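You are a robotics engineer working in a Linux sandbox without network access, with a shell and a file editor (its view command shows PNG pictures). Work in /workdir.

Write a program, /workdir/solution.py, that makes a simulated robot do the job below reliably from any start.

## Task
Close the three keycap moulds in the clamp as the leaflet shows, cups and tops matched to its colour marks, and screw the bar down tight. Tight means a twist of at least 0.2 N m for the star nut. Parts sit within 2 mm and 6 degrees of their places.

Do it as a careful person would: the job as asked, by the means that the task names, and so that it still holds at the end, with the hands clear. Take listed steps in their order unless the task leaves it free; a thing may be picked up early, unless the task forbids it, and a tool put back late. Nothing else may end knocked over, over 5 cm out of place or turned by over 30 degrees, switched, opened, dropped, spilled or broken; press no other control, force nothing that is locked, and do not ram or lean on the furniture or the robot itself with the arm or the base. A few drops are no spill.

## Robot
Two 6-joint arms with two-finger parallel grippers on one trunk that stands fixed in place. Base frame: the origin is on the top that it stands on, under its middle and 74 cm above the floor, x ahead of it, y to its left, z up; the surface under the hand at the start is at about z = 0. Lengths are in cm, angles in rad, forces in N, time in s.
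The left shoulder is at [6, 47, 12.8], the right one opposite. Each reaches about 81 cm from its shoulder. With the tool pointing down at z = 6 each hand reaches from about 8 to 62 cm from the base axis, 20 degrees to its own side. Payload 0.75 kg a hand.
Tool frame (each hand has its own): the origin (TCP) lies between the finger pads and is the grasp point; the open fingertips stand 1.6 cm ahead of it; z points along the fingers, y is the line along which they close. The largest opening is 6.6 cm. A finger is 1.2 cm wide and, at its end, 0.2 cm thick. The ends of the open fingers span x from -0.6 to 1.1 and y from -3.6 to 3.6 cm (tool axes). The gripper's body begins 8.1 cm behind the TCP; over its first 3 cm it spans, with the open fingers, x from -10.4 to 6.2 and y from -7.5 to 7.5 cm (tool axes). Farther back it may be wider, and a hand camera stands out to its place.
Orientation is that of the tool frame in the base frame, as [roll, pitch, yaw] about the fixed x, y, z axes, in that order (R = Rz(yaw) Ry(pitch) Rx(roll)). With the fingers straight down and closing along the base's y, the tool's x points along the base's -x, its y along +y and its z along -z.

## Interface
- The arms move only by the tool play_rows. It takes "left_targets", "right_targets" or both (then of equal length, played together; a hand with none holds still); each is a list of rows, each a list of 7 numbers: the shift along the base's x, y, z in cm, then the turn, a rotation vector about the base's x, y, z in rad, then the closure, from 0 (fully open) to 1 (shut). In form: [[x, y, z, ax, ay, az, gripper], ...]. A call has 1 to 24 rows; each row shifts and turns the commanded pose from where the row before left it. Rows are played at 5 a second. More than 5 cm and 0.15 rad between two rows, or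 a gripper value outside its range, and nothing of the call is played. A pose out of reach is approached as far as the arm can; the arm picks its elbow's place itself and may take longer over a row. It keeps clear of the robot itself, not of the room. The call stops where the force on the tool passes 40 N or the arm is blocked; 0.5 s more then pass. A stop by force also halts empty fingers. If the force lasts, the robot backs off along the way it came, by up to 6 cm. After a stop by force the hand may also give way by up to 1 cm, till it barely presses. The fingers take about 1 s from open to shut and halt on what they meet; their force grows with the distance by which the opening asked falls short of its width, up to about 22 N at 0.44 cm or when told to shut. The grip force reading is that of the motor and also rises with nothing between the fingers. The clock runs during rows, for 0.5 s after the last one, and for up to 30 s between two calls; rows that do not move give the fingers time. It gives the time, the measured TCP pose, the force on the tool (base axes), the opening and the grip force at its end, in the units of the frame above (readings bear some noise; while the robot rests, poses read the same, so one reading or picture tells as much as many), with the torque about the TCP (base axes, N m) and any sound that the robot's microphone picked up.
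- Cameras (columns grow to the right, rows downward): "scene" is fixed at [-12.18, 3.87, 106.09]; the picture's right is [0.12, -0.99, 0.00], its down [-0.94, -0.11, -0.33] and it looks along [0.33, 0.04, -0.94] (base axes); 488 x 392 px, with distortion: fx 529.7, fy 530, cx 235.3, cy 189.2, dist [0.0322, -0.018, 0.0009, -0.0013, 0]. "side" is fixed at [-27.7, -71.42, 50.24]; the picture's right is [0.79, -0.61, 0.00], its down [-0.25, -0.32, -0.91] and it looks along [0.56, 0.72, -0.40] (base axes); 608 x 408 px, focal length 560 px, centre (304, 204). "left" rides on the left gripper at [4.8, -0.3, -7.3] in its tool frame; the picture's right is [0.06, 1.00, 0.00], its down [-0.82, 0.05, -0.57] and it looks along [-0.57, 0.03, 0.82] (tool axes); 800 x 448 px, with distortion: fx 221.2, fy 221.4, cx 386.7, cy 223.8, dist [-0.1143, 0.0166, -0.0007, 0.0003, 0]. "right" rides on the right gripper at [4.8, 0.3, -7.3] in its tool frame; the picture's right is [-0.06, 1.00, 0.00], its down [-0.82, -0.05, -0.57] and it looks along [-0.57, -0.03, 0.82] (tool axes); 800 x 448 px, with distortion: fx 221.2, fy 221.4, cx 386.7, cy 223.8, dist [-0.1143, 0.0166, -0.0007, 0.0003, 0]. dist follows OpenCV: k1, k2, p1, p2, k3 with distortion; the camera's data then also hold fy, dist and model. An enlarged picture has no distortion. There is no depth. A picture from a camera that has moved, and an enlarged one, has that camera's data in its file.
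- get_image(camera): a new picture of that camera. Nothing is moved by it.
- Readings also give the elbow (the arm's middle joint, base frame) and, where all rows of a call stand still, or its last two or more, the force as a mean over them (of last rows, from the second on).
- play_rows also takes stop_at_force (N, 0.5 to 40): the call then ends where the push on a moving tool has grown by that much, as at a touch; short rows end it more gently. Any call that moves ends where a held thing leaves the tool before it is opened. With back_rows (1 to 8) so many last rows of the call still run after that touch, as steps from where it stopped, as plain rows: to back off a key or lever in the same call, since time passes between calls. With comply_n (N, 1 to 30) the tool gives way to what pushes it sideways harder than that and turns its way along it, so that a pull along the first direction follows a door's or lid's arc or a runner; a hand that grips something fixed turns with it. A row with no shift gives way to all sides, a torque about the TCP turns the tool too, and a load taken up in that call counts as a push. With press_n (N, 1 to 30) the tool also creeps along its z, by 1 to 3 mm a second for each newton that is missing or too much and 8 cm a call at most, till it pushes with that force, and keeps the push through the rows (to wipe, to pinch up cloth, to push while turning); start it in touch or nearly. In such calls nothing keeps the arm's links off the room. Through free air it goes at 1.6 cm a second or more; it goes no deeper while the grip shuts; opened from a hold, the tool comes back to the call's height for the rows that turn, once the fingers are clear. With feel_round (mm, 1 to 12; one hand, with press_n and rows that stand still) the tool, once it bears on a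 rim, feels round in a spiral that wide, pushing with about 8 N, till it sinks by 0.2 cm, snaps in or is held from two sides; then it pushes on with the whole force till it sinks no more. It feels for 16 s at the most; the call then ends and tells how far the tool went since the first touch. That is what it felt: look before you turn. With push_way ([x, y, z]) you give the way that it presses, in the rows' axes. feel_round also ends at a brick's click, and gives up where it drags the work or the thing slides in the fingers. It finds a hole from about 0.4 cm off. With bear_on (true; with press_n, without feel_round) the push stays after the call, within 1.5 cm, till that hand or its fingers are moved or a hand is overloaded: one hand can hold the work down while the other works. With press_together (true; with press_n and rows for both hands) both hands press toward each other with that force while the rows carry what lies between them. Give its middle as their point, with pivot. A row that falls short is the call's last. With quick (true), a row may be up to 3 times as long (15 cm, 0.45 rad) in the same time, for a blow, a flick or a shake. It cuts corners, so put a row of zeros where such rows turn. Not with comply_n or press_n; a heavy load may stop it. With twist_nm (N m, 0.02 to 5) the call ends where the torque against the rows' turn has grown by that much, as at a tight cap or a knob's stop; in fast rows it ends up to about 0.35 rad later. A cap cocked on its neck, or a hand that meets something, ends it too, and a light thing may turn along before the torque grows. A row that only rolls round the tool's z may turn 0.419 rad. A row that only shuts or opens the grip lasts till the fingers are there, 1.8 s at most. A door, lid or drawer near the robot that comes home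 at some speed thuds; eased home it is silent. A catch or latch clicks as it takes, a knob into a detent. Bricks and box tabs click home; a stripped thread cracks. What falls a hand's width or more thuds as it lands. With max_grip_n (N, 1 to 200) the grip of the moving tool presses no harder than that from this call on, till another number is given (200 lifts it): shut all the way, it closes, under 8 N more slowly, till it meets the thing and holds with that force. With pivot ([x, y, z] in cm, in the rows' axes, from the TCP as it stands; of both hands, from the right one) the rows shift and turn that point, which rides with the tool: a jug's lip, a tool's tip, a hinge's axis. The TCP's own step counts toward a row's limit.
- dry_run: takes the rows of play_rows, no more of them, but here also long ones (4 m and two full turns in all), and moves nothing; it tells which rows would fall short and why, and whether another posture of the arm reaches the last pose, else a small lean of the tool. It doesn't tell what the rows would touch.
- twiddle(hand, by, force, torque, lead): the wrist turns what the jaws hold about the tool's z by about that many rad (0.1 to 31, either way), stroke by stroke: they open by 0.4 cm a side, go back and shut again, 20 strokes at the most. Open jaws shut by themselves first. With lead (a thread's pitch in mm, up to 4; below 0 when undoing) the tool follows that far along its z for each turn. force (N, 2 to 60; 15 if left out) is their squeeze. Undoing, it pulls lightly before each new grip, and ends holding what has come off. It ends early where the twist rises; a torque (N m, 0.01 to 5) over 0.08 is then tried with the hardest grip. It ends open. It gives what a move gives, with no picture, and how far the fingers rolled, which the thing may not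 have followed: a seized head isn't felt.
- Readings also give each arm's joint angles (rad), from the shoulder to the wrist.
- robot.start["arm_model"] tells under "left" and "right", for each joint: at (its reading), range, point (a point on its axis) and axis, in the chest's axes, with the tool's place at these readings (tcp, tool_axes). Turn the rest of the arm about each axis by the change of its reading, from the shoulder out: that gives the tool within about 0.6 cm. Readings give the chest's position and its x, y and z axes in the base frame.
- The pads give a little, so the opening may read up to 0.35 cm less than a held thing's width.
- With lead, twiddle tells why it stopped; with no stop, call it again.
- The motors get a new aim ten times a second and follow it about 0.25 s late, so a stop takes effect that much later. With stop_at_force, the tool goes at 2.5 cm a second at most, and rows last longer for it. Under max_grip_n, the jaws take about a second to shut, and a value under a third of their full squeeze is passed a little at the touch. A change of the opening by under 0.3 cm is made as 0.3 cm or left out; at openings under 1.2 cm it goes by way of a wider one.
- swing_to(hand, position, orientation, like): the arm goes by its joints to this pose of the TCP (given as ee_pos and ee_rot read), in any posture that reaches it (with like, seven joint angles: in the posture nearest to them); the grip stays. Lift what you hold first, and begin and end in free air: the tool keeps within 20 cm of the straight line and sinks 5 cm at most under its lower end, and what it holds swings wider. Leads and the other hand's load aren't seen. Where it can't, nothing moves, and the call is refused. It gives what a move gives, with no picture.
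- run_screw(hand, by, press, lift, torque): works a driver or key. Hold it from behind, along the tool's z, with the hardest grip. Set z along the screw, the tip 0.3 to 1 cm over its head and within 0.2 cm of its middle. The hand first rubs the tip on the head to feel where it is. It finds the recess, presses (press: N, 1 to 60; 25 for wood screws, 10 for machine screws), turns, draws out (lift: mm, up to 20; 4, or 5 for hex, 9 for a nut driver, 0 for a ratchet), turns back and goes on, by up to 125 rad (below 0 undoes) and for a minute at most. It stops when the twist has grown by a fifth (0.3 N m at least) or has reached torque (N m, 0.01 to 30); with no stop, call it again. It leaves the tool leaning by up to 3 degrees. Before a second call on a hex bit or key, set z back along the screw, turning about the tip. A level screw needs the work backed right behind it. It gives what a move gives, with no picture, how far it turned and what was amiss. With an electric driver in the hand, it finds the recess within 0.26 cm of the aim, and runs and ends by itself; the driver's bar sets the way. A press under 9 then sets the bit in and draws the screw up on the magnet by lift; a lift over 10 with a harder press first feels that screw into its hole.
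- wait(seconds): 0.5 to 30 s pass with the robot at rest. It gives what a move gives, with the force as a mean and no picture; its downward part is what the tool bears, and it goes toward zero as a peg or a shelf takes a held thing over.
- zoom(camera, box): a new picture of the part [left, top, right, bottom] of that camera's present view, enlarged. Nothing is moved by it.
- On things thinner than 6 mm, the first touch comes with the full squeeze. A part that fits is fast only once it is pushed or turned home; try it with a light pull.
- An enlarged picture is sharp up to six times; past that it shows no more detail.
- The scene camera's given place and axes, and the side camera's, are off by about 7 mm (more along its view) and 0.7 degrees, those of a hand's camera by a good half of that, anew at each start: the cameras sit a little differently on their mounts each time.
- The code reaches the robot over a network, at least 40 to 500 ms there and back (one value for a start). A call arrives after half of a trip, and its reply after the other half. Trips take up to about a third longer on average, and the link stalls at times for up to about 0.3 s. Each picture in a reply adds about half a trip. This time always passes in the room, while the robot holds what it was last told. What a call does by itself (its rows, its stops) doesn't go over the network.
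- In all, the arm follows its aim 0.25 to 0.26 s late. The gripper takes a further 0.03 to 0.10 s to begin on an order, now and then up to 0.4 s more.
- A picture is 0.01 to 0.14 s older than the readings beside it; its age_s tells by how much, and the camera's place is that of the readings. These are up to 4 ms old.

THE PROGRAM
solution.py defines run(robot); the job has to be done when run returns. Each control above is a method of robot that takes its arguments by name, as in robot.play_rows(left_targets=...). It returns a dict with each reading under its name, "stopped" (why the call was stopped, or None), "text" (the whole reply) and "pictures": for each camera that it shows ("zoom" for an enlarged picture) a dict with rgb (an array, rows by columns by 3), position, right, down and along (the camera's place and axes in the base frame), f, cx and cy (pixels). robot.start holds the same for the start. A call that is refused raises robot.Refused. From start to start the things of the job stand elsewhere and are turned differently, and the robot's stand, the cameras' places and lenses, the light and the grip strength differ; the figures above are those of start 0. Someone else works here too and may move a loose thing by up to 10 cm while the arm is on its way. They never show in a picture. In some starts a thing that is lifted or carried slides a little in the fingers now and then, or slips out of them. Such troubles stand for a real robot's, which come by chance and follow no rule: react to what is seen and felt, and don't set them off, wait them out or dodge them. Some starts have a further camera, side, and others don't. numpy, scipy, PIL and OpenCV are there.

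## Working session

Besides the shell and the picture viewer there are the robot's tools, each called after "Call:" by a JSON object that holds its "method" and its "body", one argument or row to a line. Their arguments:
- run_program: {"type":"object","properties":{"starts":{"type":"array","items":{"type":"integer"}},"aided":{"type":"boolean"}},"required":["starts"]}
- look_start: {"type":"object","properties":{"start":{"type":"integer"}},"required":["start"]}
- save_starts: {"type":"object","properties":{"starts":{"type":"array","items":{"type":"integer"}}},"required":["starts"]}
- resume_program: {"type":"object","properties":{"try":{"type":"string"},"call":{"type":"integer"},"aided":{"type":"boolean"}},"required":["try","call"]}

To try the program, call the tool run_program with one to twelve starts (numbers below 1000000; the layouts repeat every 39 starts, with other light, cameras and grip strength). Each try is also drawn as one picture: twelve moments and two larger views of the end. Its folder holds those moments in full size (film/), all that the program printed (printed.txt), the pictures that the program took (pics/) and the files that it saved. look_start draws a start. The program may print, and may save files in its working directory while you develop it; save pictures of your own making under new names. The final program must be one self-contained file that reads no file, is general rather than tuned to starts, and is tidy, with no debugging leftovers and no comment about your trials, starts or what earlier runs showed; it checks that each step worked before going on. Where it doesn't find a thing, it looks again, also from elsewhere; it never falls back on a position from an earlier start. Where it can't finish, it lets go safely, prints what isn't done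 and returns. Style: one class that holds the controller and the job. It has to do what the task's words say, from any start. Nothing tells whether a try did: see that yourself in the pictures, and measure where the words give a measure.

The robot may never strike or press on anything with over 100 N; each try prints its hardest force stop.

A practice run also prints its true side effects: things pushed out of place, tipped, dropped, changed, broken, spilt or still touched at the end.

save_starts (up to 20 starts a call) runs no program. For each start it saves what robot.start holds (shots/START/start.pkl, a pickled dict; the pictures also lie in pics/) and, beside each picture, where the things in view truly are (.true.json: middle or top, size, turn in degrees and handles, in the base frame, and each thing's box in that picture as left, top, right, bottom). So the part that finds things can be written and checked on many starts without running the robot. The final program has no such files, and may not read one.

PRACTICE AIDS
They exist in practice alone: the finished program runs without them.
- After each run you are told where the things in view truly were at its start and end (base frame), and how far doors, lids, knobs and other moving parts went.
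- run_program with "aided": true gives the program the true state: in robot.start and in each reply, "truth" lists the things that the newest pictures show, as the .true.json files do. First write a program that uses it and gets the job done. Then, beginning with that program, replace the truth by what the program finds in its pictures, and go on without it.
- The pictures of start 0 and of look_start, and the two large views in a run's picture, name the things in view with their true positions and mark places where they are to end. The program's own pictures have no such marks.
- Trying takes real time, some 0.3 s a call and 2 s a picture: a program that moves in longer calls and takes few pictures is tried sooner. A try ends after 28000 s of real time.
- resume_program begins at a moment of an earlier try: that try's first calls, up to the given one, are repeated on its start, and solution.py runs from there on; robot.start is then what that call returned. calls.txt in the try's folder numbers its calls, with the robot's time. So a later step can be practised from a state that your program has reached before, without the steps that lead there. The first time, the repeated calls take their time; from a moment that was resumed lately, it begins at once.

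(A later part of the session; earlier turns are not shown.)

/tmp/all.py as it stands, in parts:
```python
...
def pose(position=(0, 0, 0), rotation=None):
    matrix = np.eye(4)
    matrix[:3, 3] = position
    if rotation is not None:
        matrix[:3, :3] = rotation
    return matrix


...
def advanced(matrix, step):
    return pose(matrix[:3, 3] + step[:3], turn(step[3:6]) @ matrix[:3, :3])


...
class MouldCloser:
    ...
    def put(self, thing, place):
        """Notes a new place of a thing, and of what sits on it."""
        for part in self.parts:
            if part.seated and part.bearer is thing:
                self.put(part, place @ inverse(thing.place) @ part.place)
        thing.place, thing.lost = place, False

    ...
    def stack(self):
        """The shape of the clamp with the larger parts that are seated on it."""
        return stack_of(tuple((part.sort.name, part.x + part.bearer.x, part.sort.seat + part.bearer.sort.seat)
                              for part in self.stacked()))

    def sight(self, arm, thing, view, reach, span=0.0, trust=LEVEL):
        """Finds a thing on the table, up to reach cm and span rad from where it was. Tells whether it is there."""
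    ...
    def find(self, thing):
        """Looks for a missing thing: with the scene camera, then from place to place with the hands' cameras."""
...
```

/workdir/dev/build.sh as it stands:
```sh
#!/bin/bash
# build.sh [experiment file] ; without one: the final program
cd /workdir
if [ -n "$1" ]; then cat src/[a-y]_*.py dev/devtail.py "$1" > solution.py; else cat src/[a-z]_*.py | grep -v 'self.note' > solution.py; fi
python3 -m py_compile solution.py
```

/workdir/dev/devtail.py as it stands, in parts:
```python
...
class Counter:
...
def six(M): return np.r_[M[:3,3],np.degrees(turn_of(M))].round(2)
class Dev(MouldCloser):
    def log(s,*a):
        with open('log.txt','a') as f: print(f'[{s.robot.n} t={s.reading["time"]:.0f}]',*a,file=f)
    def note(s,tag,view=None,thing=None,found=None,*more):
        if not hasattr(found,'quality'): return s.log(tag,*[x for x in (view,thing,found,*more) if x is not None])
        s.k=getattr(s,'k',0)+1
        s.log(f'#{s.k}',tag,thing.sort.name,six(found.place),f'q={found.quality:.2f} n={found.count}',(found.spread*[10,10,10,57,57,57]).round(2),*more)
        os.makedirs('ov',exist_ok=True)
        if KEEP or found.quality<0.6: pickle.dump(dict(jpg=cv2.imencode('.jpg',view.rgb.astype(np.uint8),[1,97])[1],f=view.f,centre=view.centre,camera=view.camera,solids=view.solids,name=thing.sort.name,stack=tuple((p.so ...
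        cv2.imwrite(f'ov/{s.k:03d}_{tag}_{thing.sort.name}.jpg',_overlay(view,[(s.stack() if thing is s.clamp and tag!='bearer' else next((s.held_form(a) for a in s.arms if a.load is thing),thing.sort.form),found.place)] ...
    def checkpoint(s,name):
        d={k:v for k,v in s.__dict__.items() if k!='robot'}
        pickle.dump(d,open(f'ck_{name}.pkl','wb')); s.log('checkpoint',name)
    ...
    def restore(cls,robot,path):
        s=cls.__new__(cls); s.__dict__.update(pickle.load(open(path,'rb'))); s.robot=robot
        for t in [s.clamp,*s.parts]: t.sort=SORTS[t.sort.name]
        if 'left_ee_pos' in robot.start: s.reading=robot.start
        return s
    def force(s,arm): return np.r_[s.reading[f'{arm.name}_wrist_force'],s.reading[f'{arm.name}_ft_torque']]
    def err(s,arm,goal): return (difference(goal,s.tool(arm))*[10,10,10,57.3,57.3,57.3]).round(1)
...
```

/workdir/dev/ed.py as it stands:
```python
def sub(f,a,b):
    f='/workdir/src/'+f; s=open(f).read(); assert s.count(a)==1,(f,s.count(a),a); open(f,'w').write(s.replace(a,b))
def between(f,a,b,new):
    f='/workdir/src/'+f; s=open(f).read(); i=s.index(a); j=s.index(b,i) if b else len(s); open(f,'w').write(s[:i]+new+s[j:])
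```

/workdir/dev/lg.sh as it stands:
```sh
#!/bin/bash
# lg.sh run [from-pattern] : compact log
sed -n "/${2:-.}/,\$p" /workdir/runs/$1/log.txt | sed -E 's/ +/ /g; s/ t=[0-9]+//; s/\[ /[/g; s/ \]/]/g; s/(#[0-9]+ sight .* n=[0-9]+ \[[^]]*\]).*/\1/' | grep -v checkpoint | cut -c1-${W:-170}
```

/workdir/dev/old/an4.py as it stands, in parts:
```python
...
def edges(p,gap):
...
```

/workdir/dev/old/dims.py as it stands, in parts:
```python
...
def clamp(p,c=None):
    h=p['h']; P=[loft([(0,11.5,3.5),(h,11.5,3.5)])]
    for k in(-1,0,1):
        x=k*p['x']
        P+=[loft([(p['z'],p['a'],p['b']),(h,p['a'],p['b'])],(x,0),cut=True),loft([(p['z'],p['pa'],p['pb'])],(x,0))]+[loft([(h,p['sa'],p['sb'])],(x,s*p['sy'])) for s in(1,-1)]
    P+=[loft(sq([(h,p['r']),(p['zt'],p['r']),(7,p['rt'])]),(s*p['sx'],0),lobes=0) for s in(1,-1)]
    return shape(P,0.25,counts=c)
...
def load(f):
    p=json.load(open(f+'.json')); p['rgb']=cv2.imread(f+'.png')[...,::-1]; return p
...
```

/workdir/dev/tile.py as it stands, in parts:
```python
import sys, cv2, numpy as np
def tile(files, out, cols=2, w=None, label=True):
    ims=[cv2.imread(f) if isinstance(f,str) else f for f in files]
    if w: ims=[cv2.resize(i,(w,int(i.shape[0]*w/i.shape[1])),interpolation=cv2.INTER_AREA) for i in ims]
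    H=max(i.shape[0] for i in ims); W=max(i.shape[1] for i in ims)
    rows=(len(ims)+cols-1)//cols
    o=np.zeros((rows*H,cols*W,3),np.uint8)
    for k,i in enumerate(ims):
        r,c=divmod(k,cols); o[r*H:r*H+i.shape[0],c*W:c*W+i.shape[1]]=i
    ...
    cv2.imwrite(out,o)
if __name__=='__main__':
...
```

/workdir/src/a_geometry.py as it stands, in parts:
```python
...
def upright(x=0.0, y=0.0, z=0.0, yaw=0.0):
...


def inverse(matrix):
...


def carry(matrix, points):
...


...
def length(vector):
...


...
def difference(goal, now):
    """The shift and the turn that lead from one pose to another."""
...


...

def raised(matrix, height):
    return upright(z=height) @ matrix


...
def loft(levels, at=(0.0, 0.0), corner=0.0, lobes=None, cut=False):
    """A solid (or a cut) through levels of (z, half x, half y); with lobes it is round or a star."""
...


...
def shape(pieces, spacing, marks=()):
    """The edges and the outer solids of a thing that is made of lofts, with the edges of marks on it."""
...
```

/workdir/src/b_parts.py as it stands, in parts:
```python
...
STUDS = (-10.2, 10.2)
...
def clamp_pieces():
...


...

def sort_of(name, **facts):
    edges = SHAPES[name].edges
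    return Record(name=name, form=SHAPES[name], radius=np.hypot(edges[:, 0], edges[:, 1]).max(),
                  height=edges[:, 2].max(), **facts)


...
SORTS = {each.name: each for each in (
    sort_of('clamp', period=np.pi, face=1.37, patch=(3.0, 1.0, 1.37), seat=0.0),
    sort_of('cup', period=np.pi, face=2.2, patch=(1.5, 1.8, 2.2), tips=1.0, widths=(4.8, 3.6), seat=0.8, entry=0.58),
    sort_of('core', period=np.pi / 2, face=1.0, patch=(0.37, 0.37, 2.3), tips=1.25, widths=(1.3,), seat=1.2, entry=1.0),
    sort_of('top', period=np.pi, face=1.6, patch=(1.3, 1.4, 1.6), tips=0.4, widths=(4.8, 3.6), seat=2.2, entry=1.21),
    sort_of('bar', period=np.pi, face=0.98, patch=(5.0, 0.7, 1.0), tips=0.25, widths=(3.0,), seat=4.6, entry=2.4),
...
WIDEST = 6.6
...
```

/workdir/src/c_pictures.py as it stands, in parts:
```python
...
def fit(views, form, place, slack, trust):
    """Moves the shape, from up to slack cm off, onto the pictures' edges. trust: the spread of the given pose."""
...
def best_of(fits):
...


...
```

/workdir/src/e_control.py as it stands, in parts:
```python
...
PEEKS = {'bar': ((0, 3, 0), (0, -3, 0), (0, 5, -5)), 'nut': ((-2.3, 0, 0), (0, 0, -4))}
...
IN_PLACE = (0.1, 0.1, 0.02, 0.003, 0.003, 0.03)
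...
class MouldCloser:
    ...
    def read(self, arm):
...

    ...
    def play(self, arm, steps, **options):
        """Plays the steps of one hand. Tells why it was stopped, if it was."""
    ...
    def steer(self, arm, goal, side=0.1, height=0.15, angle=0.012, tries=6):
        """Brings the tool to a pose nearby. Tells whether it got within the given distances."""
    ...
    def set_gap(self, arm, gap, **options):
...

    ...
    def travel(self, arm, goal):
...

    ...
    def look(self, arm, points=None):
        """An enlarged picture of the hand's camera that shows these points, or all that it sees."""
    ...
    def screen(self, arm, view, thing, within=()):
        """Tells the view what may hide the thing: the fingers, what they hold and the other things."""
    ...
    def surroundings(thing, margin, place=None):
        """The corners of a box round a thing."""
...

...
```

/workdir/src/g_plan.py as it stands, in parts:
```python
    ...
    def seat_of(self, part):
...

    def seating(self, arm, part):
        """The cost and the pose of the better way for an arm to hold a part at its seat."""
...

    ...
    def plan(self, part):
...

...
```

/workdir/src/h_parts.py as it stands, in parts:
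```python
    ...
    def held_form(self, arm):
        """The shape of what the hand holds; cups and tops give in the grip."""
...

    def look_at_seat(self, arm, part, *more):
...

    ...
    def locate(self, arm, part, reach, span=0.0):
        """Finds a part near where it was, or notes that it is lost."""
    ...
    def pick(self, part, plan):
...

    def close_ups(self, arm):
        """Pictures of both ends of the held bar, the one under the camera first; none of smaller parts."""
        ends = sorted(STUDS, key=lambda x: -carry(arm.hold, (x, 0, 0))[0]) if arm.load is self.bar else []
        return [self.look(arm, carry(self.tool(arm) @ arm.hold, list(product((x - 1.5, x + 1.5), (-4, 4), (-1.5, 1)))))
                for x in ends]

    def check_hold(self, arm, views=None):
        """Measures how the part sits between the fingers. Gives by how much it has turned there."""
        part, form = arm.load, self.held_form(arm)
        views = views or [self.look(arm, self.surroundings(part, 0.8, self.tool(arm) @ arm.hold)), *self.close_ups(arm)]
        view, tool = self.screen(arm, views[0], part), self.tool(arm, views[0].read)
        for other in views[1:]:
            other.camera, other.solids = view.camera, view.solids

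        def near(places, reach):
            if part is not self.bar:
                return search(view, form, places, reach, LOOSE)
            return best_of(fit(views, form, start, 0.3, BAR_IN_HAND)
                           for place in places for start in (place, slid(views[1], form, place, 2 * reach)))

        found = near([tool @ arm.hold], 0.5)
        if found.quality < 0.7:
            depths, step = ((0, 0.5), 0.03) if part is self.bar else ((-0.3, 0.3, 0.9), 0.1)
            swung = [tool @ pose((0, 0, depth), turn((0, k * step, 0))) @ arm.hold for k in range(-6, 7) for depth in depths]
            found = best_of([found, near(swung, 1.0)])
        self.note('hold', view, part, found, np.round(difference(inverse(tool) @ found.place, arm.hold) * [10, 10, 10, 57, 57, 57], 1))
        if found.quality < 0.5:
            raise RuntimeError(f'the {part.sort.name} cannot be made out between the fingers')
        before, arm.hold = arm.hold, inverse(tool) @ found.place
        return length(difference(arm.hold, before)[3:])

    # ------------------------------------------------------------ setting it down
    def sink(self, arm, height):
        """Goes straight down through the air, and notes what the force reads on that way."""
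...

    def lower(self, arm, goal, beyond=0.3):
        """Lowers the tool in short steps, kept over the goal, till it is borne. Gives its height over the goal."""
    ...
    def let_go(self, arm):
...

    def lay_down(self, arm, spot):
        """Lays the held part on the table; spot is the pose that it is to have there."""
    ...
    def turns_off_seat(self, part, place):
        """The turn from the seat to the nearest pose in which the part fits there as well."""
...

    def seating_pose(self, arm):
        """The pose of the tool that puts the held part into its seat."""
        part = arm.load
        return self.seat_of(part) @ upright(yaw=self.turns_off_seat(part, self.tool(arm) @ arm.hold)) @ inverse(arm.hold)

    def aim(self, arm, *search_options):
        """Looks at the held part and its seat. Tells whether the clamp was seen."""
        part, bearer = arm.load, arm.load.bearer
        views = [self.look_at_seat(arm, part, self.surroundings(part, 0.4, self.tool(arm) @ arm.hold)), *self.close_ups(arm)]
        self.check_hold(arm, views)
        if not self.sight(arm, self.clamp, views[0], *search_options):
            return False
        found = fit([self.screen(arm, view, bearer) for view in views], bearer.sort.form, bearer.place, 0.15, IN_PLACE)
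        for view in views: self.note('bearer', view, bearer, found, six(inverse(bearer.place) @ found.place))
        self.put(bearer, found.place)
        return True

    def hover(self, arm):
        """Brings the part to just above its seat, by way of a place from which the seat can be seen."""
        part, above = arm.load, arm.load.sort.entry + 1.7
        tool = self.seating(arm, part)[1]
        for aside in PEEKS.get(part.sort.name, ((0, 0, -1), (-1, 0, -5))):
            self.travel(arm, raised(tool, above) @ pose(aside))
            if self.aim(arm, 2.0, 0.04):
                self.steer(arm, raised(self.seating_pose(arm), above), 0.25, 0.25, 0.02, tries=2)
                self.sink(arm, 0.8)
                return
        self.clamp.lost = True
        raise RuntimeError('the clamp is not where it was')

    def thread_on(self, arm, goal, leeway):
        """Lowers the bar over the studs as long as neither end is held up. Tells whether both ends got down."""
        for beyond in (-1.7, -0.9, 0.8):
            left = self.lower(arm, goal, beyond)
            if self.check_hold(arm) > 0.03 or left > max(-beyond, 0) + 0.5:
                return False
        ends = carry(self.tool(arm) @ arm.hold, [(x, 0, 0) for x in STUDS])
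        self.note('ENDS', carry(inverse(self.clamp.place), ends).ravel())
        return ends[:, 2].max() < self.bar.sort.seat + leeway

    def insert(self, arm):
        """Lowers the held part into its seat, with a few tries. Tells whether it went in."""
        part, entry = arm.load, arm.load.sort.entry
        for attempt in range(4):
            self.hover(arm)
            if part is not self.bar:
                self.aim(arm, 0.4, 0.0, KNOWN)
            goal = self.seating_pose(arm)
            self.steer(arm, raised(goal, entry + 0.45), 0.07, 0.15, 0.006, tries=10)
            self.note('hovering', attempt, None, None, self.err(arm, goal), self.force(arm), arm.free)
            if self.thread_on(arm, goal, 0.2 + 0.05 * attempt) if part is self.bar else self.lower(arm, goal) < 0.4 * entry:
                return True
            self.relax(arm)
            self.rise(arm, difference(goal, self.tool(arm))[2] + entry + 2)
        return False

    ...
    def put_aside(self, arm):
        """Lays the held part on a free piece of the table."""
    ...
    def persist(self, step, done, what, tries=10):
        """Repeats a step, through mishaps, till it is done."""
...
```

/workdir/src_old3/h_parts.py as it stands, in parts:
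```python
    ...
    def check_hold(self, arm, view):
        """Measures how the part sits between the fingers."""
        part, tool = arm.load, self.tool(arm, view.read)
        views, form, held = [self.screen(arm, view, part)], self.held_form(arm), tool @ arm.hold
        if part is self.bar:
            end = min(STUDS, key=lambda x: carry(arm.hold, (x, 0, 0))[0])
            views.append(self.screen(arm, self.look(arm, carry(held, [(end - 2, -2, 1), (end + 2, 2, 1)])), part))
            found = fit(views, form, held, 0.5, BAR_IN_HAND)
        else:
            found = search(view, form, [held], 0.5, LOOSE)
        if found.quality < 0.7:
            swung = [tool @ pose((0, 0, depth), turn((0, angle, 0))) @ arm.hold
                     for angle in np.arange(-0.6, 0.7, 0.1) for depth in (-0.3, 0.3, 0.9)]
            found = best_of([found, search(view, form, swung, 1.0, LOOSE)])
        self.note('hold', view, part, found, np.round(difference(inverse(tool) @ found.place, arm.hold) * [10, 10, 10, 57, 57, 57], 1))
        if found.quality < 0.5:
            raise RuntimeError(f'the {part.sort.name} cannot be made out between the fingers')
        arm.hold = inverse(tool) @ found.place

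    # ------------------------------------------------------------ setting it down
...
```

View /tmp/t.png

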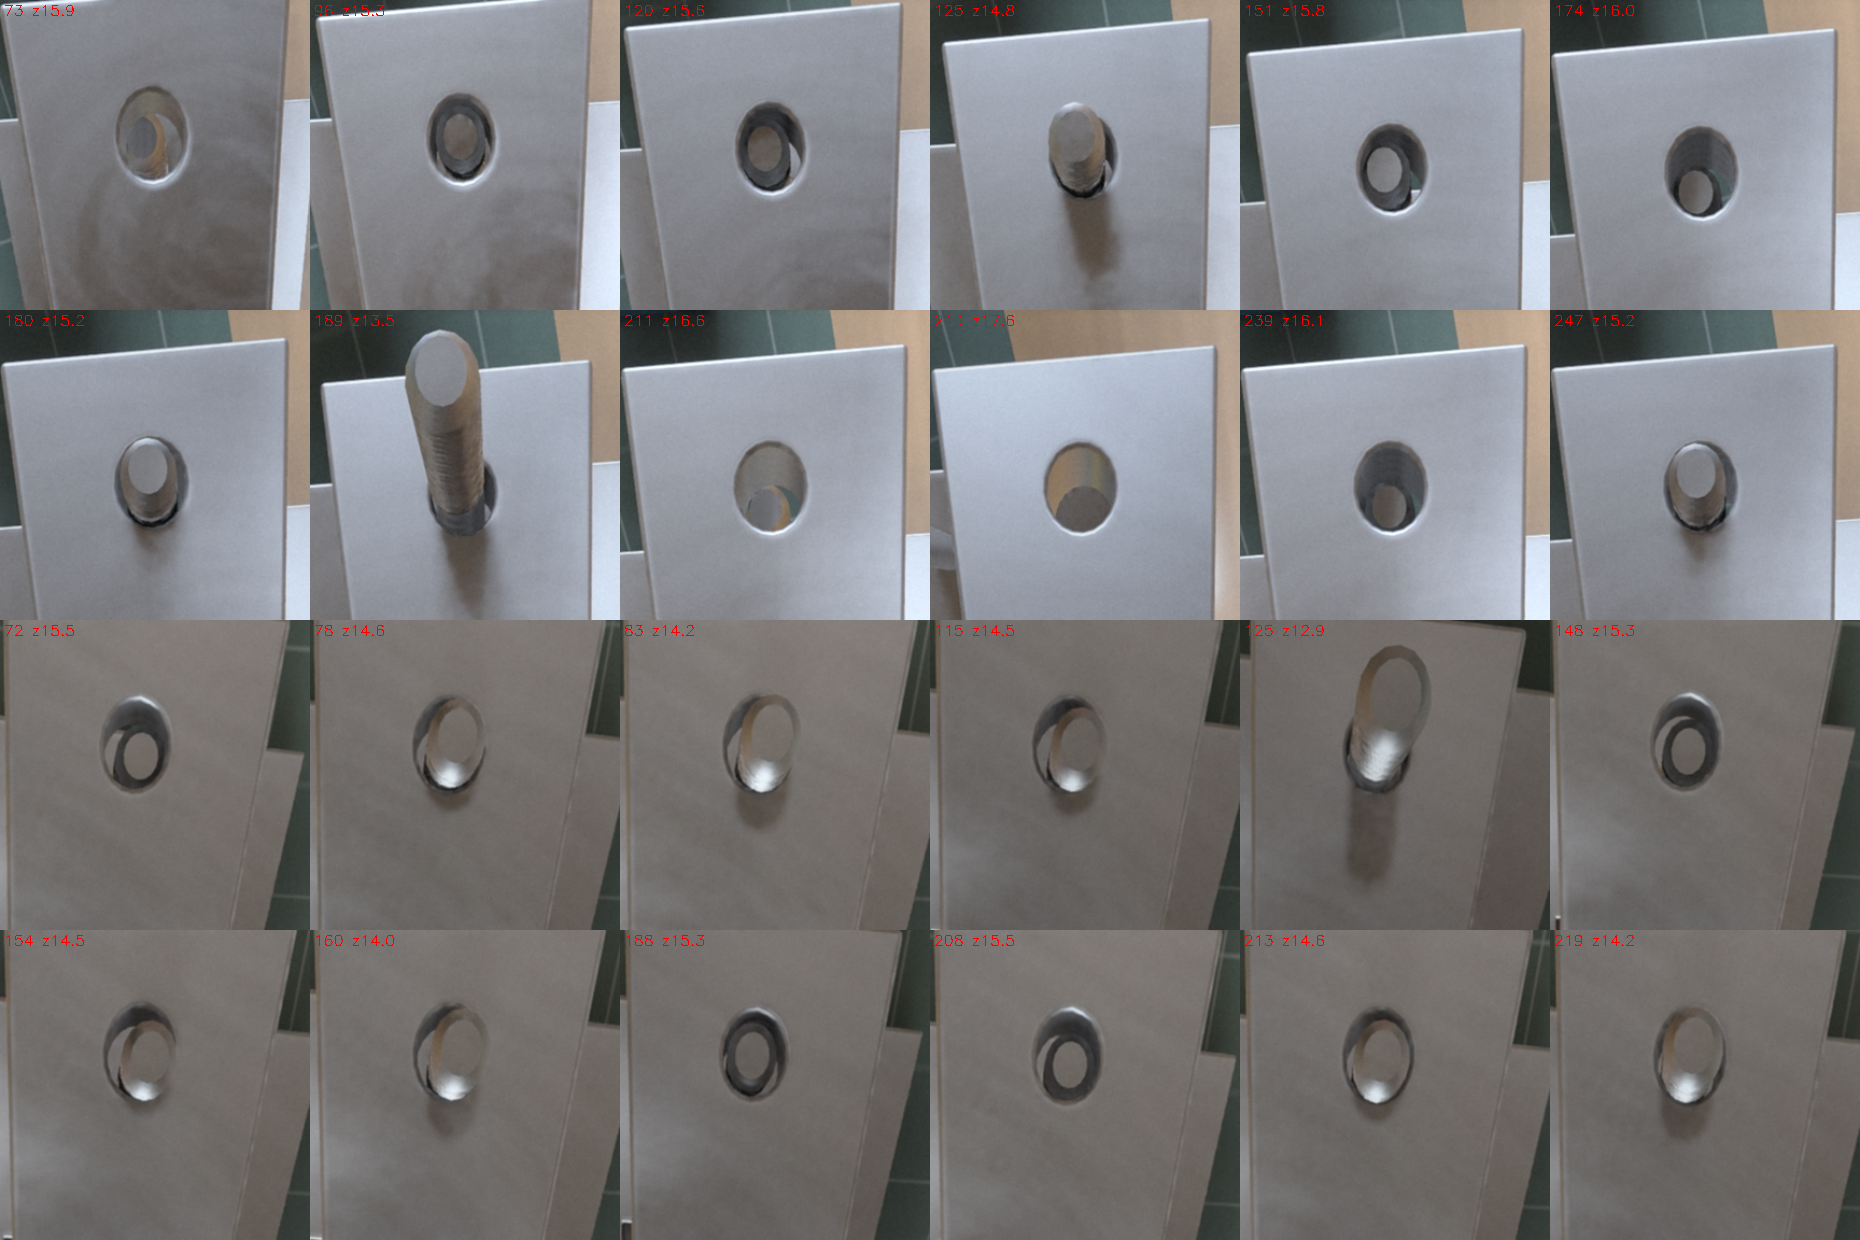

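```bash
cd /workdir && python3 - <<'EOF'
import sys; sys.path.insert(0,'dev')
from ed import *
sub('b_parts.py','''def sort_of(name''','''STUD_ENDS = shape([loft([(4.6, 0.3, 0.3), *stud.levels[1:]], stud.at, lobes=0) for stud in clamp_pieces()[-2:]], 0.25)
STUD_ENDS.edges = STUD_ENDS.edges[STUD_ENDS.edges[:, 2] > 5]


def sort_of(name''')
sub('b_parts.py','''}


STUD_ENDS''','''}
STUD_ENDS''')
sub('a_geometry.py','''def raised(matrix, height):
''','''def swivelled(matrix, x, angle):
    """The pose, turned about the upright through a point on its own x axis."""
    return matrix @ upright(x=x, yaw=angle) @ upright(x=-x)


def raised(matrix, height):
''')
between('h_parts.py','''    def close_ups(self''','''    def check_hold''','''    def close_ups(self, arm, place=None):
        """Pictures of the two ends of the bar, as held or at a place, the one under the camera first."""
        ends = carry(self.tool(arm) @ arm.hold if place is None else place, [(x, 0, 1) for x in STUDS])
        return [self.look(arm, end + list(product((-1.5, 1.5), repeat=3)))
                for end in sorted(ends, key=lambda end: length(end - self.tool(arm)[:3, 3]))]

''')
between('h_parts.py','''    def check_hold''','''        def near(places''','''    def check_hold(self, arm, view=None):
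        """Measures how the part sits between the fingers."""
        part, form = arm.load, self.held_form(arm)
        view = self.screen(arm, view or self.look(arm, self.surroundings(part, 0.8, self.tool(arm) @ arm.hold)), part)
        views, tool = [view, *(self.close_ups(arm) if part is self.bar else [])], self.tool(arm, view.read)
        for each in views:
            each.camera, each.solids = view.camera, view.solids

''')
sub('h_parts.py','''        before, arm.hold = arm.hold, inverse(tool) @ found.place
        return length(difference(arm.hold, before)[3:])
''','''        arm.hold = inverse(tool) @ found.place
''')
between('h_parts.py',"""    def aim(self, arm""","""    def hover(self""",'''    def aim(self, arm, *search_options):
        """Looks at the held part and its seat. Tells whether the clamp was seen."""
        part, bearer = arm.load, arm.load.bearer
        view = self.look_at_seat(arm, part, self.surroundings(part, 0.4, self.tool(arm) @ arm.hold))
        self.check_hold(arm, view)
        if not self.sight(arm, self.clamp, view, *search_options):
            return False
        if part is self.bar:
            views = [self.screen(arm, each, bearer) for each in self.close_ups(arm, self.seat_of(part))]
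            found = best_of(fit(views, STUD_ENDS, swivelled(bearer.place, x, angle), 0.06, IN_PLACE)
                            for x, angle in product(STUDS, (-0.007, -0.0035, 0, 0.0035, 0.007)))
            for view in views: self.note('studs', view, bearer, found, six(inverse(bearer.place) @ found.place))
        else:
            found = fit([self.screen(arm, view, bearer)], bearer.sort.form, bearer.place, 0.15, IN_PLACE)
            self.note('bearer', view, bearer, found, six(inverse(bearer.place) @ found.place))
        self.put(bearer, found.place)
        return True

''')
s=open('dev/devtail.py').read()
s=s.replace("[(s.stack() if thing is s.clamp and tag!='bearer' else","[(STUD_ENDS if tag=='studs' else s.stack() if thing is s.clamp and tag!='bearer' else")
s=s.replace("        for t in [s.clamp,*s.parts]: t.sort=SORTS[t.sort.name]\n","        for t in [s.clamp,*s.parts]: t.sort=SORTS[t.sort.name]\n        for a in s.arms: vars(a).setdefault('missed',[])\n")
open('dev/devtail.py','w').write(s)
EOF
cat > dev/x28.py <<'EOF'
KEEP=True
def run(robot):
    s=Dev.restore(Counter(robot),'/workdir/runs/041_start50/ck_heldbar489.pkl'); s.robot.n=489
    arm=next(a for a in s.arms if a.load); part=s.bar
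    ch=s.check_hold; s.check_hold=lambda *a:None; s.put_aside(arm); del s.check_hold
    def take():
        s.find(s.clamp); s.find(part); plan=s.plan(part); s.log('PLAN',plan.cost,plan.cost<np.inf and (plan.arm.name,plan.spot is not None)); s.pick(part,plan)
        if plan.spot is not None: s.lay_down(plan.arm, plan.tool @ inverse(plan.grip.tool))
    s.persist(take,lambda: any(a.load for a in s.arms),'take')
    arm=next(a for a in s.arms if a.load)
    s.checkpoint(f'heldbar{s.robot.n}')
    for k in range(3): s.hover(arm)
    PEEKS['bar']=((0,-3,0),)
    for k in range(3): s.hover(arm)
EOF
dev/build.sh dev/x28.py
```

```text
(no output)
```

Call:
{"method": "resume_program", "body": {
  "try": "041_start50",
  "call": 489
}}

```text
start 50: the program ran to its end; ended at 768 s after 88 calls; force stops 0; side effects: cast bar is still touched; picture: runs/049_start50/film.png
truly, at the start (base frame, cm): mould clamp middle [20.3, 7.4, 3.5], turned -88.0 degrees; mould cup middle [3.8, 20.3, 1.4], turned -129.0 degrees; mould cup middle [26.7, 39.1, 1.4], turned -122.0 degrees; mould cup middle [12.9, 11.2, 1.4], turned 176.0 degrees; stem core middle [15.5, -13.8, 1.2], turned 73.0 degrees; stem core middle [9.1, -11.7, 1.2], turned -27.0 degrees; stem core middle [34.9, -20.1, 1.2], turned -15.0 degrees; mould top middle [22.9, -19.0, 0.8], turned -145.0 degrees; mould top middle [12.1, -0.3, 0.8], turned 148.0 degrees; mould top middle [32.7, -7.7, 0.8], turned -178.0 degrees; pressure bar middle [30.2, 13.4, 0.5], turned -89.0 degrees; star nut middle [19.5, 25.1, 0.7], turned 166.0 degrees; star nut middle [22.9, -9.1, 0.7], turned 145.0 degrees; mould leaflet middle [45.2, 27.3, 13.3], turned -93.0 degrees; green t-shirt middle [64.6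, -20.0, 0.2], its own corners (two of the hem, then the upper outer ends) [[82.9, -6.5, 0.2], [82.8, -33.4, 0.5], [55.9, -40.9, 0.3], [55.9, 0.9, 0.3]], the middle of its top edge [48.6, -20.0, 0.2], 100% lying open; folded green t-shirt middle [71.4, 13.5, 3.0], turned 91.0 degrees
truly, at the end (base frame, cm): mould clamp middle [20.3, 7.4, 3.5], turned -88.0 degrees; mould cup middle [20.4, 7.4, 2.2], turned -88.0 degrees; mould cup middle [20.5, 1.4, 2.2], turned 92.0 degrees; mould cup middle [20.2, 13.4, 2.2], turned 92.0 degrees; stem core middle [20.5, 1.4, 3.1], turned 92.0 degrees; stem core middle [20.2, 13.4, 3.1], turned -178.0 degrees; mould top middle [20.6, 1.4, 3.8], turned -88.0 degrees; mould top middle [20.2, 13.4, 3.8], turned 92.0 degrees; mould top middle [20.4, 7.4, 3.8], turned 92.0 degrees; pressure bar middle [20.4, 7.2, 8.7], turned -88.0 degrees; star nut middle [19.5, 25.1, 0.7], turned 166.0 degrees; star nut middle [22.9, -9.1, 0.7], turned 145.0 degrees; mould leaflet middle [45.2, 27.3, 13.3], turned -93.0 degrees; pad keycap middle [24.4, 55.1, 0.6], turned -88.0 degrees
```

```bash
cd /workdir && W=175 dev/lg.sh 049_start50 "PLAN" | uniq -f2 ; ls runs/049_start50;  python3 dev/tile.py /tmp/t.png 2 900 $(ls runs/049_start50/ov/*studs*.jpg | sed -n '1,2p;7,8p')
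```

```text
[501] PLAN 0.6440366939239509 ('left', False)
[505] #118 sight bar [30.14 14.07 -0.05 0.45 -0.45 89.85] q=0.91 n=256 [0.27 0.27 0.79 0.53 1.57 0.12]
[510] #119 sight bar [30.2 14.02 -0.05 -0.06 0.11 90.01] q=0.91 n=254 [0.24 0.22 0.48 0.33 1.47 0.1]
[517] at grip [0. 0.4 -0.6 -0.2 -0.3 -0.2] [3.2 -4. -2.5 -0.03 -0.06 -0.04]
[518] gap 2.94 32.9
[522] #120 hold bar [30.22 14.24 2.59 0.42 -0.21 90.03] q=0.88 n=393 [0.05 0.08 0.17 0.11 0.26 0.03] [0.8 0. 1. -0. -0.2 0.2]
[527] #121 hold bar [23.88 7.11 8.96 -1.43 -1.22 91.21] q=0.76 n=392 [0.06 0.09 0.16 0.11 0.28 0.03] [-0.3 -0.1 -0.6 -0. 0.5 -0.]
[527] #122 sight clamp [20.09 7.11 0. 0.07 0.46 92.08] q=0.79 n=498 [0.32 0.18 0.42 0.24 0.35 0.12]
[529] #123 studs clamp [20.12 7.2 -0. 0.04 -0.04 92.25] q=0.64 n=158 [0.19 0.1 0.17 0.12 0.16 0.05] [0.04 0.04 -0. -0. -0.05 0.17]
[536] #125 hold bar [23.04 7.25 8.36 0.27 -0.67 91.82] q=0.78 n=395 [0.06 0.08 0.15 0.1 0.28 0.03] [-0.1 0. 0. -0. 0.1 -0.]
[536] #126 sight clamp [20.13 7.1 -0.03 -0.04 0.06 92.17] q=0.83 n=364 [0.36 0.21 0.46 0.26 0.35 0.13]
[538] #127 studs clamp [20.11 7.15 0. 0. -0.01 92.33] q=0.69 n=139 [0.19 0.11 0.17 0.12 0.16 0.05] [0.04 0.02 0. -0. -0.01 0.16]
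[545] #129 hold bar [23.23 7.3 8.68 0.03 -0.41 92.21] q=0.77 n=396 [0.06 0.07 0.15 0.1 0.27 0.03] [0. -0. 0.1 -0. 0. -0.]
[545] #130 sight clamp [20.14 7.13 0.01 -0.11 -0.02 92.19] q=0.83 n=396 [0.35 0.21 0.45 0.25 0.35 0.13]
[547] #131 studs clamp [20.09 7.18 -0. 0.03 -0.04 92.29] q=0.69 n=141 [0.2 0.11 0.17 0.12 0.16 0.05] [0.04 0.03 -0. -0.01 -0.05 0.09]
[554] #133 hold bar [16.92 7.13 8.58 -0.6 -0.28 91.17] q=0.77 n=396 [0.06 0.06 0.14 0.09 0.27 0.03] [0.2 0.1 0.6 -0. -0.3 0.]
[554] #134 sight clamp [20.11 7.19 0.1 -0.11 -0.42 92.34] q=0.82 n=387 [0.39 0.22 0.46 0.27 0.42 0.14]
[556] #135 studs clamp [20.04 7.19 -0.01 0.04 -0.06 92.17] q=0.69 n=119 [0.2 0.13 0.17 0.12 0.16 0.05] [0.03 0.01 -0.01 -0.02 -0.07 -0.17]
[563] #137 hold bar [17.32 7.35 8.65 -0.19 -0.32 91.58] q=0.74 n=395 [0.06 0.06 0.14 0.09 0.27 0.03] [0. -0. 0.1 -0. 0. -0.]
[563] #138 sight clamp [20.03 7.16 0.01 0.05 0.02 92.31] q=0.78 n=336 [0.42 0.25 0.51 0.29 0.41 0.14]
[565] #139 studs clamp [20.02 7.18 -0.01 0.05 -0.05 92.16] q=0.67 n=116 [0.2 0.14 0.17 0.12 0.16 0.05] [0.03 0.02 -0.01 0. -0.06 -0.16]
[572] #141 hold bar [17.28 7.26 8.58 -0.37 -0.51 91.7] q=0.75 n=397 [0.06 0.06 0.14 0.09 0.27 0.03] [-0. 0. 0.1 -0. 0.1 -0.]
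[572] #142 sight clamp [20.08 7.16 -0.03 -0.08 -0. 92.32] q=0.78 n=343 [0.42 0.24 0.51 0.29 0.44 0.15]
[574] #143 studs clamp [20.02 7.21 -0.01 0.05 -0.03 92.24] q=0.67 n=116 [0.2 0.14 0.17 0.12 0.16 0.05] [0.04 0.04 -0.01 0.01 -0.05 -0.07]
calls.txt
ck_heldbar522.pkl
film
film.png
log.txt
ov
pics
printed.txt
solution.py
```

View /tmp/t.png

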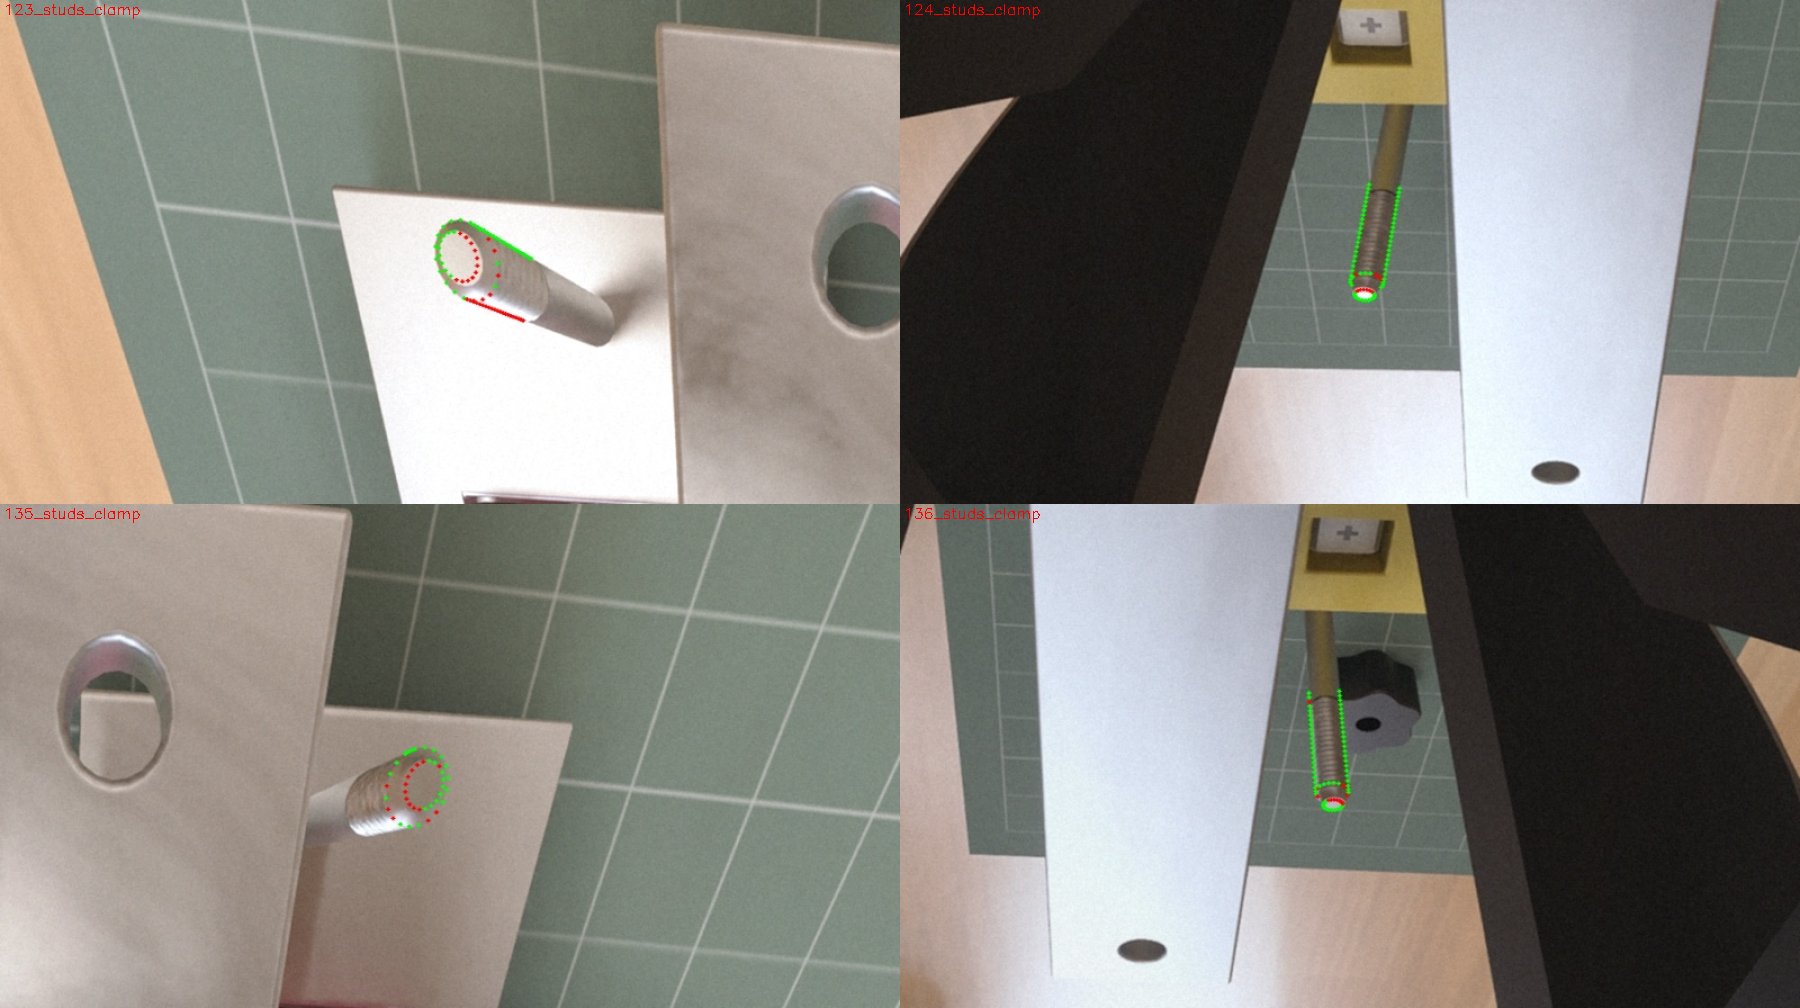

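```bash
cd /workdir && python3 - <<'EOF'
import sys; sys.path.insert(0,'dev')
from ed import *
between('h_parts.py','''    def seating_pose(self''','''    def aim(self''','''    def seating_pose(self, arm, tool):
        """The pose of the tool, nearest to the given one, that puts the held part into its seat."""
        part = arm.load
        return self.seat_of(part) @ upright(yaw=self.turns_off_seat(part, tool @ arm.hold)) @ inverse(arm.hold)

''')
between('h_parts.py','''    def hover(self''','''    def thread_on''','''    def hover(self, arm):
        """Brings the part to just above its seat, by way of a place from which the seat is seen; the bar by two."""
        part, above, seen = arm.load, arm.load.sort.entry + 1.7, []
        tool = self.seating(arm, part)[1]
        for aside in PEEKS.get(part.sort.name, ((0, 0, -1), (-1, 0, -5))):
            if len(seen) < (2 if part is self.bar else 1):
                self.travel(arm, raised(self.seating_pose(arm, tool), above) @ pose(aside))
                if self.aim(arm, 2.0, 0.04):
                    seen.append(self.clamp.place)
        if not seen:
            self.clamp.lost = True
            raise RuntimeError('the clamp is not where it was')
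        between = difference(seen[0], seen[-1]) / 2
        if length(between) < 0.15:
            self.put(self.clamp, advanced(seen[-1], between))
        self.steer(arm, raised(self.seating_pose(arm, tool), above), 0.25, 0.25, 0.02, tries=2)
        self.sink(arm, 0.8)

''')
sub('h_parts.py',"goal = self.seating_pose(arm)\n","goal = self.seating_pose(arm, self.tool(arm))\n")
EOF
grep -n "" runs/049_start50/calls.txt | sed -n '1,3p;520,523p' | cut -c1-110
cat > dev/x29.py <<'EOF'
OFF=(0.09,0.05,0)
def run(robot):
    s=Dev.restore(Counter(robot),'/workdir/runs/049_start50/ck_heldbar522.pkl'); s.robot.n=522
    arm=next(a for a in s.arms if a.load); part=s.bar
    note=s.note; s.note=lambda tag,*a: None if tag in('sight','stopped') else note(tag,*a)
    s.hover(arm)
    held=inverse(s.clamp.place)@s.tool(arm); near=np.sign(held[0,3])*10.2
    true=s.clamp.place; s.put(s.clamp,swivelled(true@pose((OFF[0],OFF[1],0)),near,OFF[2]))
    goal=s.seating_pose(arm,s.tool(arm)); s.put(s.clamp,true)
    s.steer(arm, raised(goal, 2.85), 0.07, 0.15, 0.006, tries=10)
    def ends():
        s.check_hold(arm)
        e=carry(inverse(s.clamp.place)@s.tool(arm)@arm.hold,[(x,0,0) for x in STUDS]); e=e[np.argsort(abs(e[:,0]-near))]-[[near,0,4.6],[-near,0,4.6]]
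        s.log('ENDS near,far',(e*10).ravel().round(1)); return e[:,2]
    s.lower(arm,goal,-1.45); e=ends()
    if e.max()>1.95: return
    s.lower(arm,goal,0.6); e=ends()
    for k in range(4):
        if e.max()<0.15: break
        t=s.reading['time']
        st=s.play(arm,[np.zeros(6)]*2,press_n=6,feel_round=3)
        s.log('felt',round(s.reading['time']-t,1),s.err(arm,goal),s.force(arm),[l[-22:] for l in s.reading['text'].split('\n') if 'first touch' in l],(st or '')[29:95])
        e=ends()
    s.let_go(arm); s.set_gap(arm,WIDEST); s.locate(arm,part,0.5)
EOF
dev/build.sh dev/x29.py
```

```text
1:1 4.5 s play_rows
2:2 5.4 s play_rows
3:3 6.5 s play_rows
520:520 715.2 s zoom
521:521 715.5 s zoom
522:522 715.9 s zoom
523:523 718.0 s play_rows
```

Call:
{"method": "resume_program", "body": {
  "try": "049_start50",
  "call": 522
}}

```text
start 50: the program ran to its end; ended at 759 s after 42 calls; force stops 0; side effects: none; picture: runs/050_start50/film.png
truly, at the start (base frame, cm): mould clamp middle [20.3, 7.4, 3.5], turned -88.0 degrees; mould cup middle [3.8, 20.3, 1.4], turned -129.0 degrees; mould cup middle [26.7, 39.1, 1.4], turned -122.0 degrees; mould cup middle [12.9, 11.2, 1.4], turned 176.0 degrees; stem core middle [15.5, -13.8, 1.2], turned 73.0 degrees; stem core middle [9.1, -11.7, 1.2], turned -27.0 degrees; stem core middle [34.9, -20.1, 1.2], turned -15.0 degrees; mould top middle [22.9, -19.0, 0.8], turned -145.0 degrees; mould top middle [12.1, -0.3, 0.8], turned 148.0 degrees; mould top middle [32.7, -7.7, 0.8], turned -178.0 degrees; pressure bar middle [30.2, 13.4, 0.5], turned -89.0 degrees; star nut middle [19.5, 25.1, 0.7], turned 166.0 degrees; star nut middle [22.9, -9.1, 0.7], turned 145.0 degrees; mould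 leaflet middle [45.2, 27.3, 13.3], turned -93.0 degrees; green t-shirt middle [64.6, -20.0, 0.2], its own corners (two of the hem, then the upper outer ends) [[82.9, -6.5, 0.2], [82.8, -33.4, 0.5], [55.9, -40.9, 0.3], [55.9, 0.9, 0.3]], the middle of its top edge [48.6, -20.0, 0.2], 100% lying open; folded green t-shirt middle [71.4, 13.5, 3.0], turned 91.0 degrees
truly, at the end (base frame, cm): mould clamp middle [20.3, 7.4, 3.5], turned -88.0 degrees; mould cup middle [20.4, 7.4, 2.2], turned -88.0 degrees; mould cup middle [20.5, 1.4, 2.2], turned 92.0 degrees; mould cup middle [20.2, 13.4, 2.2], turned 92.0 degrees; stem core middle [20.2, 13.4, 3.1], turned -178.0 degrees; mould top middle [20.5, 1.4, 3.8], turned -88.0 degrees; mould top middle [20.2, 13.4, 3.8], turned 92.0 degrees; mould top middle [20.4, 7.3, 3.8], turned 92.0 degrees; pressure bar middle [20.4, 7.5, 5.1], turned -88.0 degrees; star nut middle [19.5, 25.1, 0.7], turned 166.0 degrees; star nut middle [22.9, -9.1, 0.7], turned 145.0 degrees; mould leaflet middle [45.2, 27.3, 13.3], turned -93.0 degrees; pad keycap middle [24.4, 55.1, 0.6], turned -88.0 degrees
```

```bash
cd /workdir; W=175 dev/lg.sh 050_start50 | uniq -f2 | sed -E 's/n=[0-9]+ \[[^]]*\]//'; sed -i 's/^OFF=.*/OFF=(0,0,0.006)/' dev/x29.py; dev/build.sh dev/x29.py
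```

```text
[527] #121 hold bar [23.82 6.98 9.02 -1.03 -1.41 91.56] q=0.77  [-0.3 -0.1 -0.6 -0. 0.5 -0.]
[529] #122 studs clamp [20.09 7.18 -0. 0.01 -0.01 92.24] q=0.74  [0.04 0.04 -0. -0. -0.01 0.13]
[533] #124 hold bar [17.13 6.76 8.84 -1.06 -0.15 92.05] q=0.76  [0.2 0.1 0.5 -0. -0.3 0.]
[535] #125 studs clamp [20.03 7.2 -0.01 0.07 -0.06 92.14] q=0.70  [0.03 0.01 -0.01 0. -0.08 -0.13]
[542] lower [-0.6 -0.5 -25.6 -0. -0.3 -0.1] [-0.1 -0.3 1. 0.17 0.02 0.07]
[543] lower [-0.7 -0.1 -20.5 0.1 -0.3 -0.1] [1.3 -1. 1.3 0.19 -0.01 -0.05]
[544] lower [-0.4 0. -16.9 0.1 0. -0.1] [0.6 -0.6 1. 0.09 0.02 -0.06]
[545] lower [-0.4 0.1 -14.2 -0.1 -0.1 -0.1] [0. -1.1 0.2 0.17 0.01 -0.01]
[548] #127 hold bar [20.08 7.21 6.05 0.67 -0.75 92.44] q=0.82  [-0.2 0. -0.2 -0. 0.7 -0.1]
[548] ENDS near,far [0.6 0.5 15.9 0.6 -0.5 12.8]
[549] lower [-0.5 0.1 -9.8 0.1 0. -0.1] [0.1 -1.1 0.3 0.15 0.03 0.09]
[550] lower [-0.2 -0.1 -6.4 0.3 0.1 -0.] [1.2 -1. 0.9 0.14 0.02 0.04]
[551] lower [-0.2 0. -3.4 0.3 0.1 -0.] [0.5 -0.8 1.7 -0.06 0.01 0.08]
[552] lower [-0.1 0. -3.1 0.3 0.1 -0.] [0.1 0.7 13. 0.26 0.15 0.09]
[555] #128 hold bar [20.07 7.21 5. 0.13 -0.54 92.37] q=0.84  [0.1 0. -0.1 0. 0. -0.]
[555] ENDS near,far [0.6 0.7 4.4 0.6 0. 2.8]
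[556] felt 8.0 [-1.4 1.4 3. 0.5 -0.2 0.5] [-0.7 1.8 2.3 -0.14 -0.02 -0.02] [': [0.09, -0.14, -0.63]'] it sank and bears again, or is held from two sides; the commanded
[559] #129 hold bar [20.17 7.08 4.48 -0.2 0.35 92.33] q=0.82  [0.1 0.4 -1.1 -0. -0.7 -0.4]
[559] ENDS near,far [-0.8 -0.5 -1.9 -0.7 -1. -0.6]
[564] #130 on clamp bar [20.15 7.15 4.71 0.52 -0.2 92.26] q=0.90  REL [0.03 -0.06 0.11 0.2 -0.46 0.02]
```

Call:
{"method": "resume_program", "body": {
  "try": "049_start50",
  "call": 522
}}

```text
start 50: the program ran to its end; ended at 739 s after 26 calls; force stops 0; side effects: cast bar is still touched; picture: runs/051_start50/film.png
truly, at the start (base frame, cm): mould clamp middle [20.3, 7.4, 3.5], turned -88.0 degrees; mould cup middle [3.8, 20.3, 1.4], turned -129.0 degrees; mould cup middle [26.7, 39.1, 1.4], turned -122.0 degrees; mould cup middle [12.9, 11.2, 1.4], turned 176.0 degrees; stem core middle [15.5, -13.8, 1.2], turned 73.0 degrees; stem core middle [9.1, -11.7, 1.2], turned -27.0 degrees; stem core middle [34.9, -20.1, 1.2], turned -15.0 degrees; mould top middle [22.9, -19.0, 0.8], turned -145.0 degrees; mould top middle [12.1, -0.3, 0.8], turned 148.0 degrees; mould top middle [32.7, -7.7, 0.8], turned -178.0 degrees; pressure bar middle [30.2, 13.4, 0.5], turned -89.0 degrees; star nut middle [19.5, 25.1, 0.7], turned 166.0 degrees; star nut middle [22.9, -9.1, 0.7], turned 145.0 degrees; mould leaflet middle [45.2, 27.3, 13.3], turned -93.0 degrees; green t-shirt middle [64.6, -20.0, 0.2], its own corners (two of the hem, then the upper outer ends) [[82.9, -6.5, 0.2], [82.8, -33.4, 0.5], [55.9, -40.9, 0.3], [55.9, 0.9, 0.3]], the middle of its top edge [48.6, -20.0, 0.2], 100% lying open; folded green t-shirt middle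 [71.4, 13.5, 3.0], turned 91.0 degrees
truly, at the end (base frame, cm): mould clamp middle [20.3, 7.4, 3.5], turned -88.0 degrees; mould cup middle [20.4, 7.4, 2.2], turned -88.0 degrees; mould cup middle [20.5, 1.4, 2.2], turned 92.0 degrees; mould cup middle [20.2, 13.4, 2.2], turned 92.0 degrees; mould top middle [20.6, 1.4, 3.8], turned -88.0 degrees; mould top middle [20.2, 13.4, 3.8], turned 92.0 degrees; mould top middle [20.4, 7.4, 3.8], turned 92.0 degrees; pressure bar middle [20.5, 7.4, 6.9], turned -88.0 degrees; star nut middle [19.5, 25.1, 0.7], turned 166.0 degrees; star nut middle [22.9, -9.1, 0.7], turned 145.0 degrees; mould leaflet middle [45.2, 27.3, 13.3], turned -93.0 degrees; pad keycap middle [24.4, 55.1, 0.6], turned -88.0 degrees; volume knob middle [29.2, 55.1, 0.8], turned -90.0 degrees
```

```bash
cd /workdir; W=175 dev/lg.sh 051_start50 lower | uniq -f2 | sed -E 's/n=[0-9]+ \[[^]]*\]//'
```

```text
[541] lower [-0.4 0.6 -26.2 -0.1 0.1 -0.1] [1.4 -1.3 0.9 0.17 0.07 -0.01]
[542] lower [-0.6 0.4 -22.4 0.1 0.1 -0.2] [0.1 -1.5 2.5 -0.03 0.03 -0.04]
[543] lower [-0.9 0.2 -19.2 0.2 -0.2 0.2] [0. -0.7 1.5 -0.04 0.08 0.]
[544] lower [-1. 0.2 -15.9 0.2 -0.1 0.2] [0.8 -0.2 1.6 -0.07 0.08 -0.06]
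[545] lower [-0.6 0.3 -14.5 0.2 -0.1 0.1] [1. -0.1 2.6 -0.05 0.09 -0.09]
[548] #127 hold bar [20.23 7.09 6.38 -2.67 2.46 92.79] q=0.77  [-0.3 0.1 -2.9 -0. -3. -0.3]
[548] ENDS near,far [-0.9 -0.1 11.8 -0.5 -2.4 23.3]
```

```bash
cd /workdir && sed -i 's/^OFF=.*/OFF=(0,0,-0.006)/' dev/x29.py; dev/build.sh dev/x29.py
```

```text
(no output)
```

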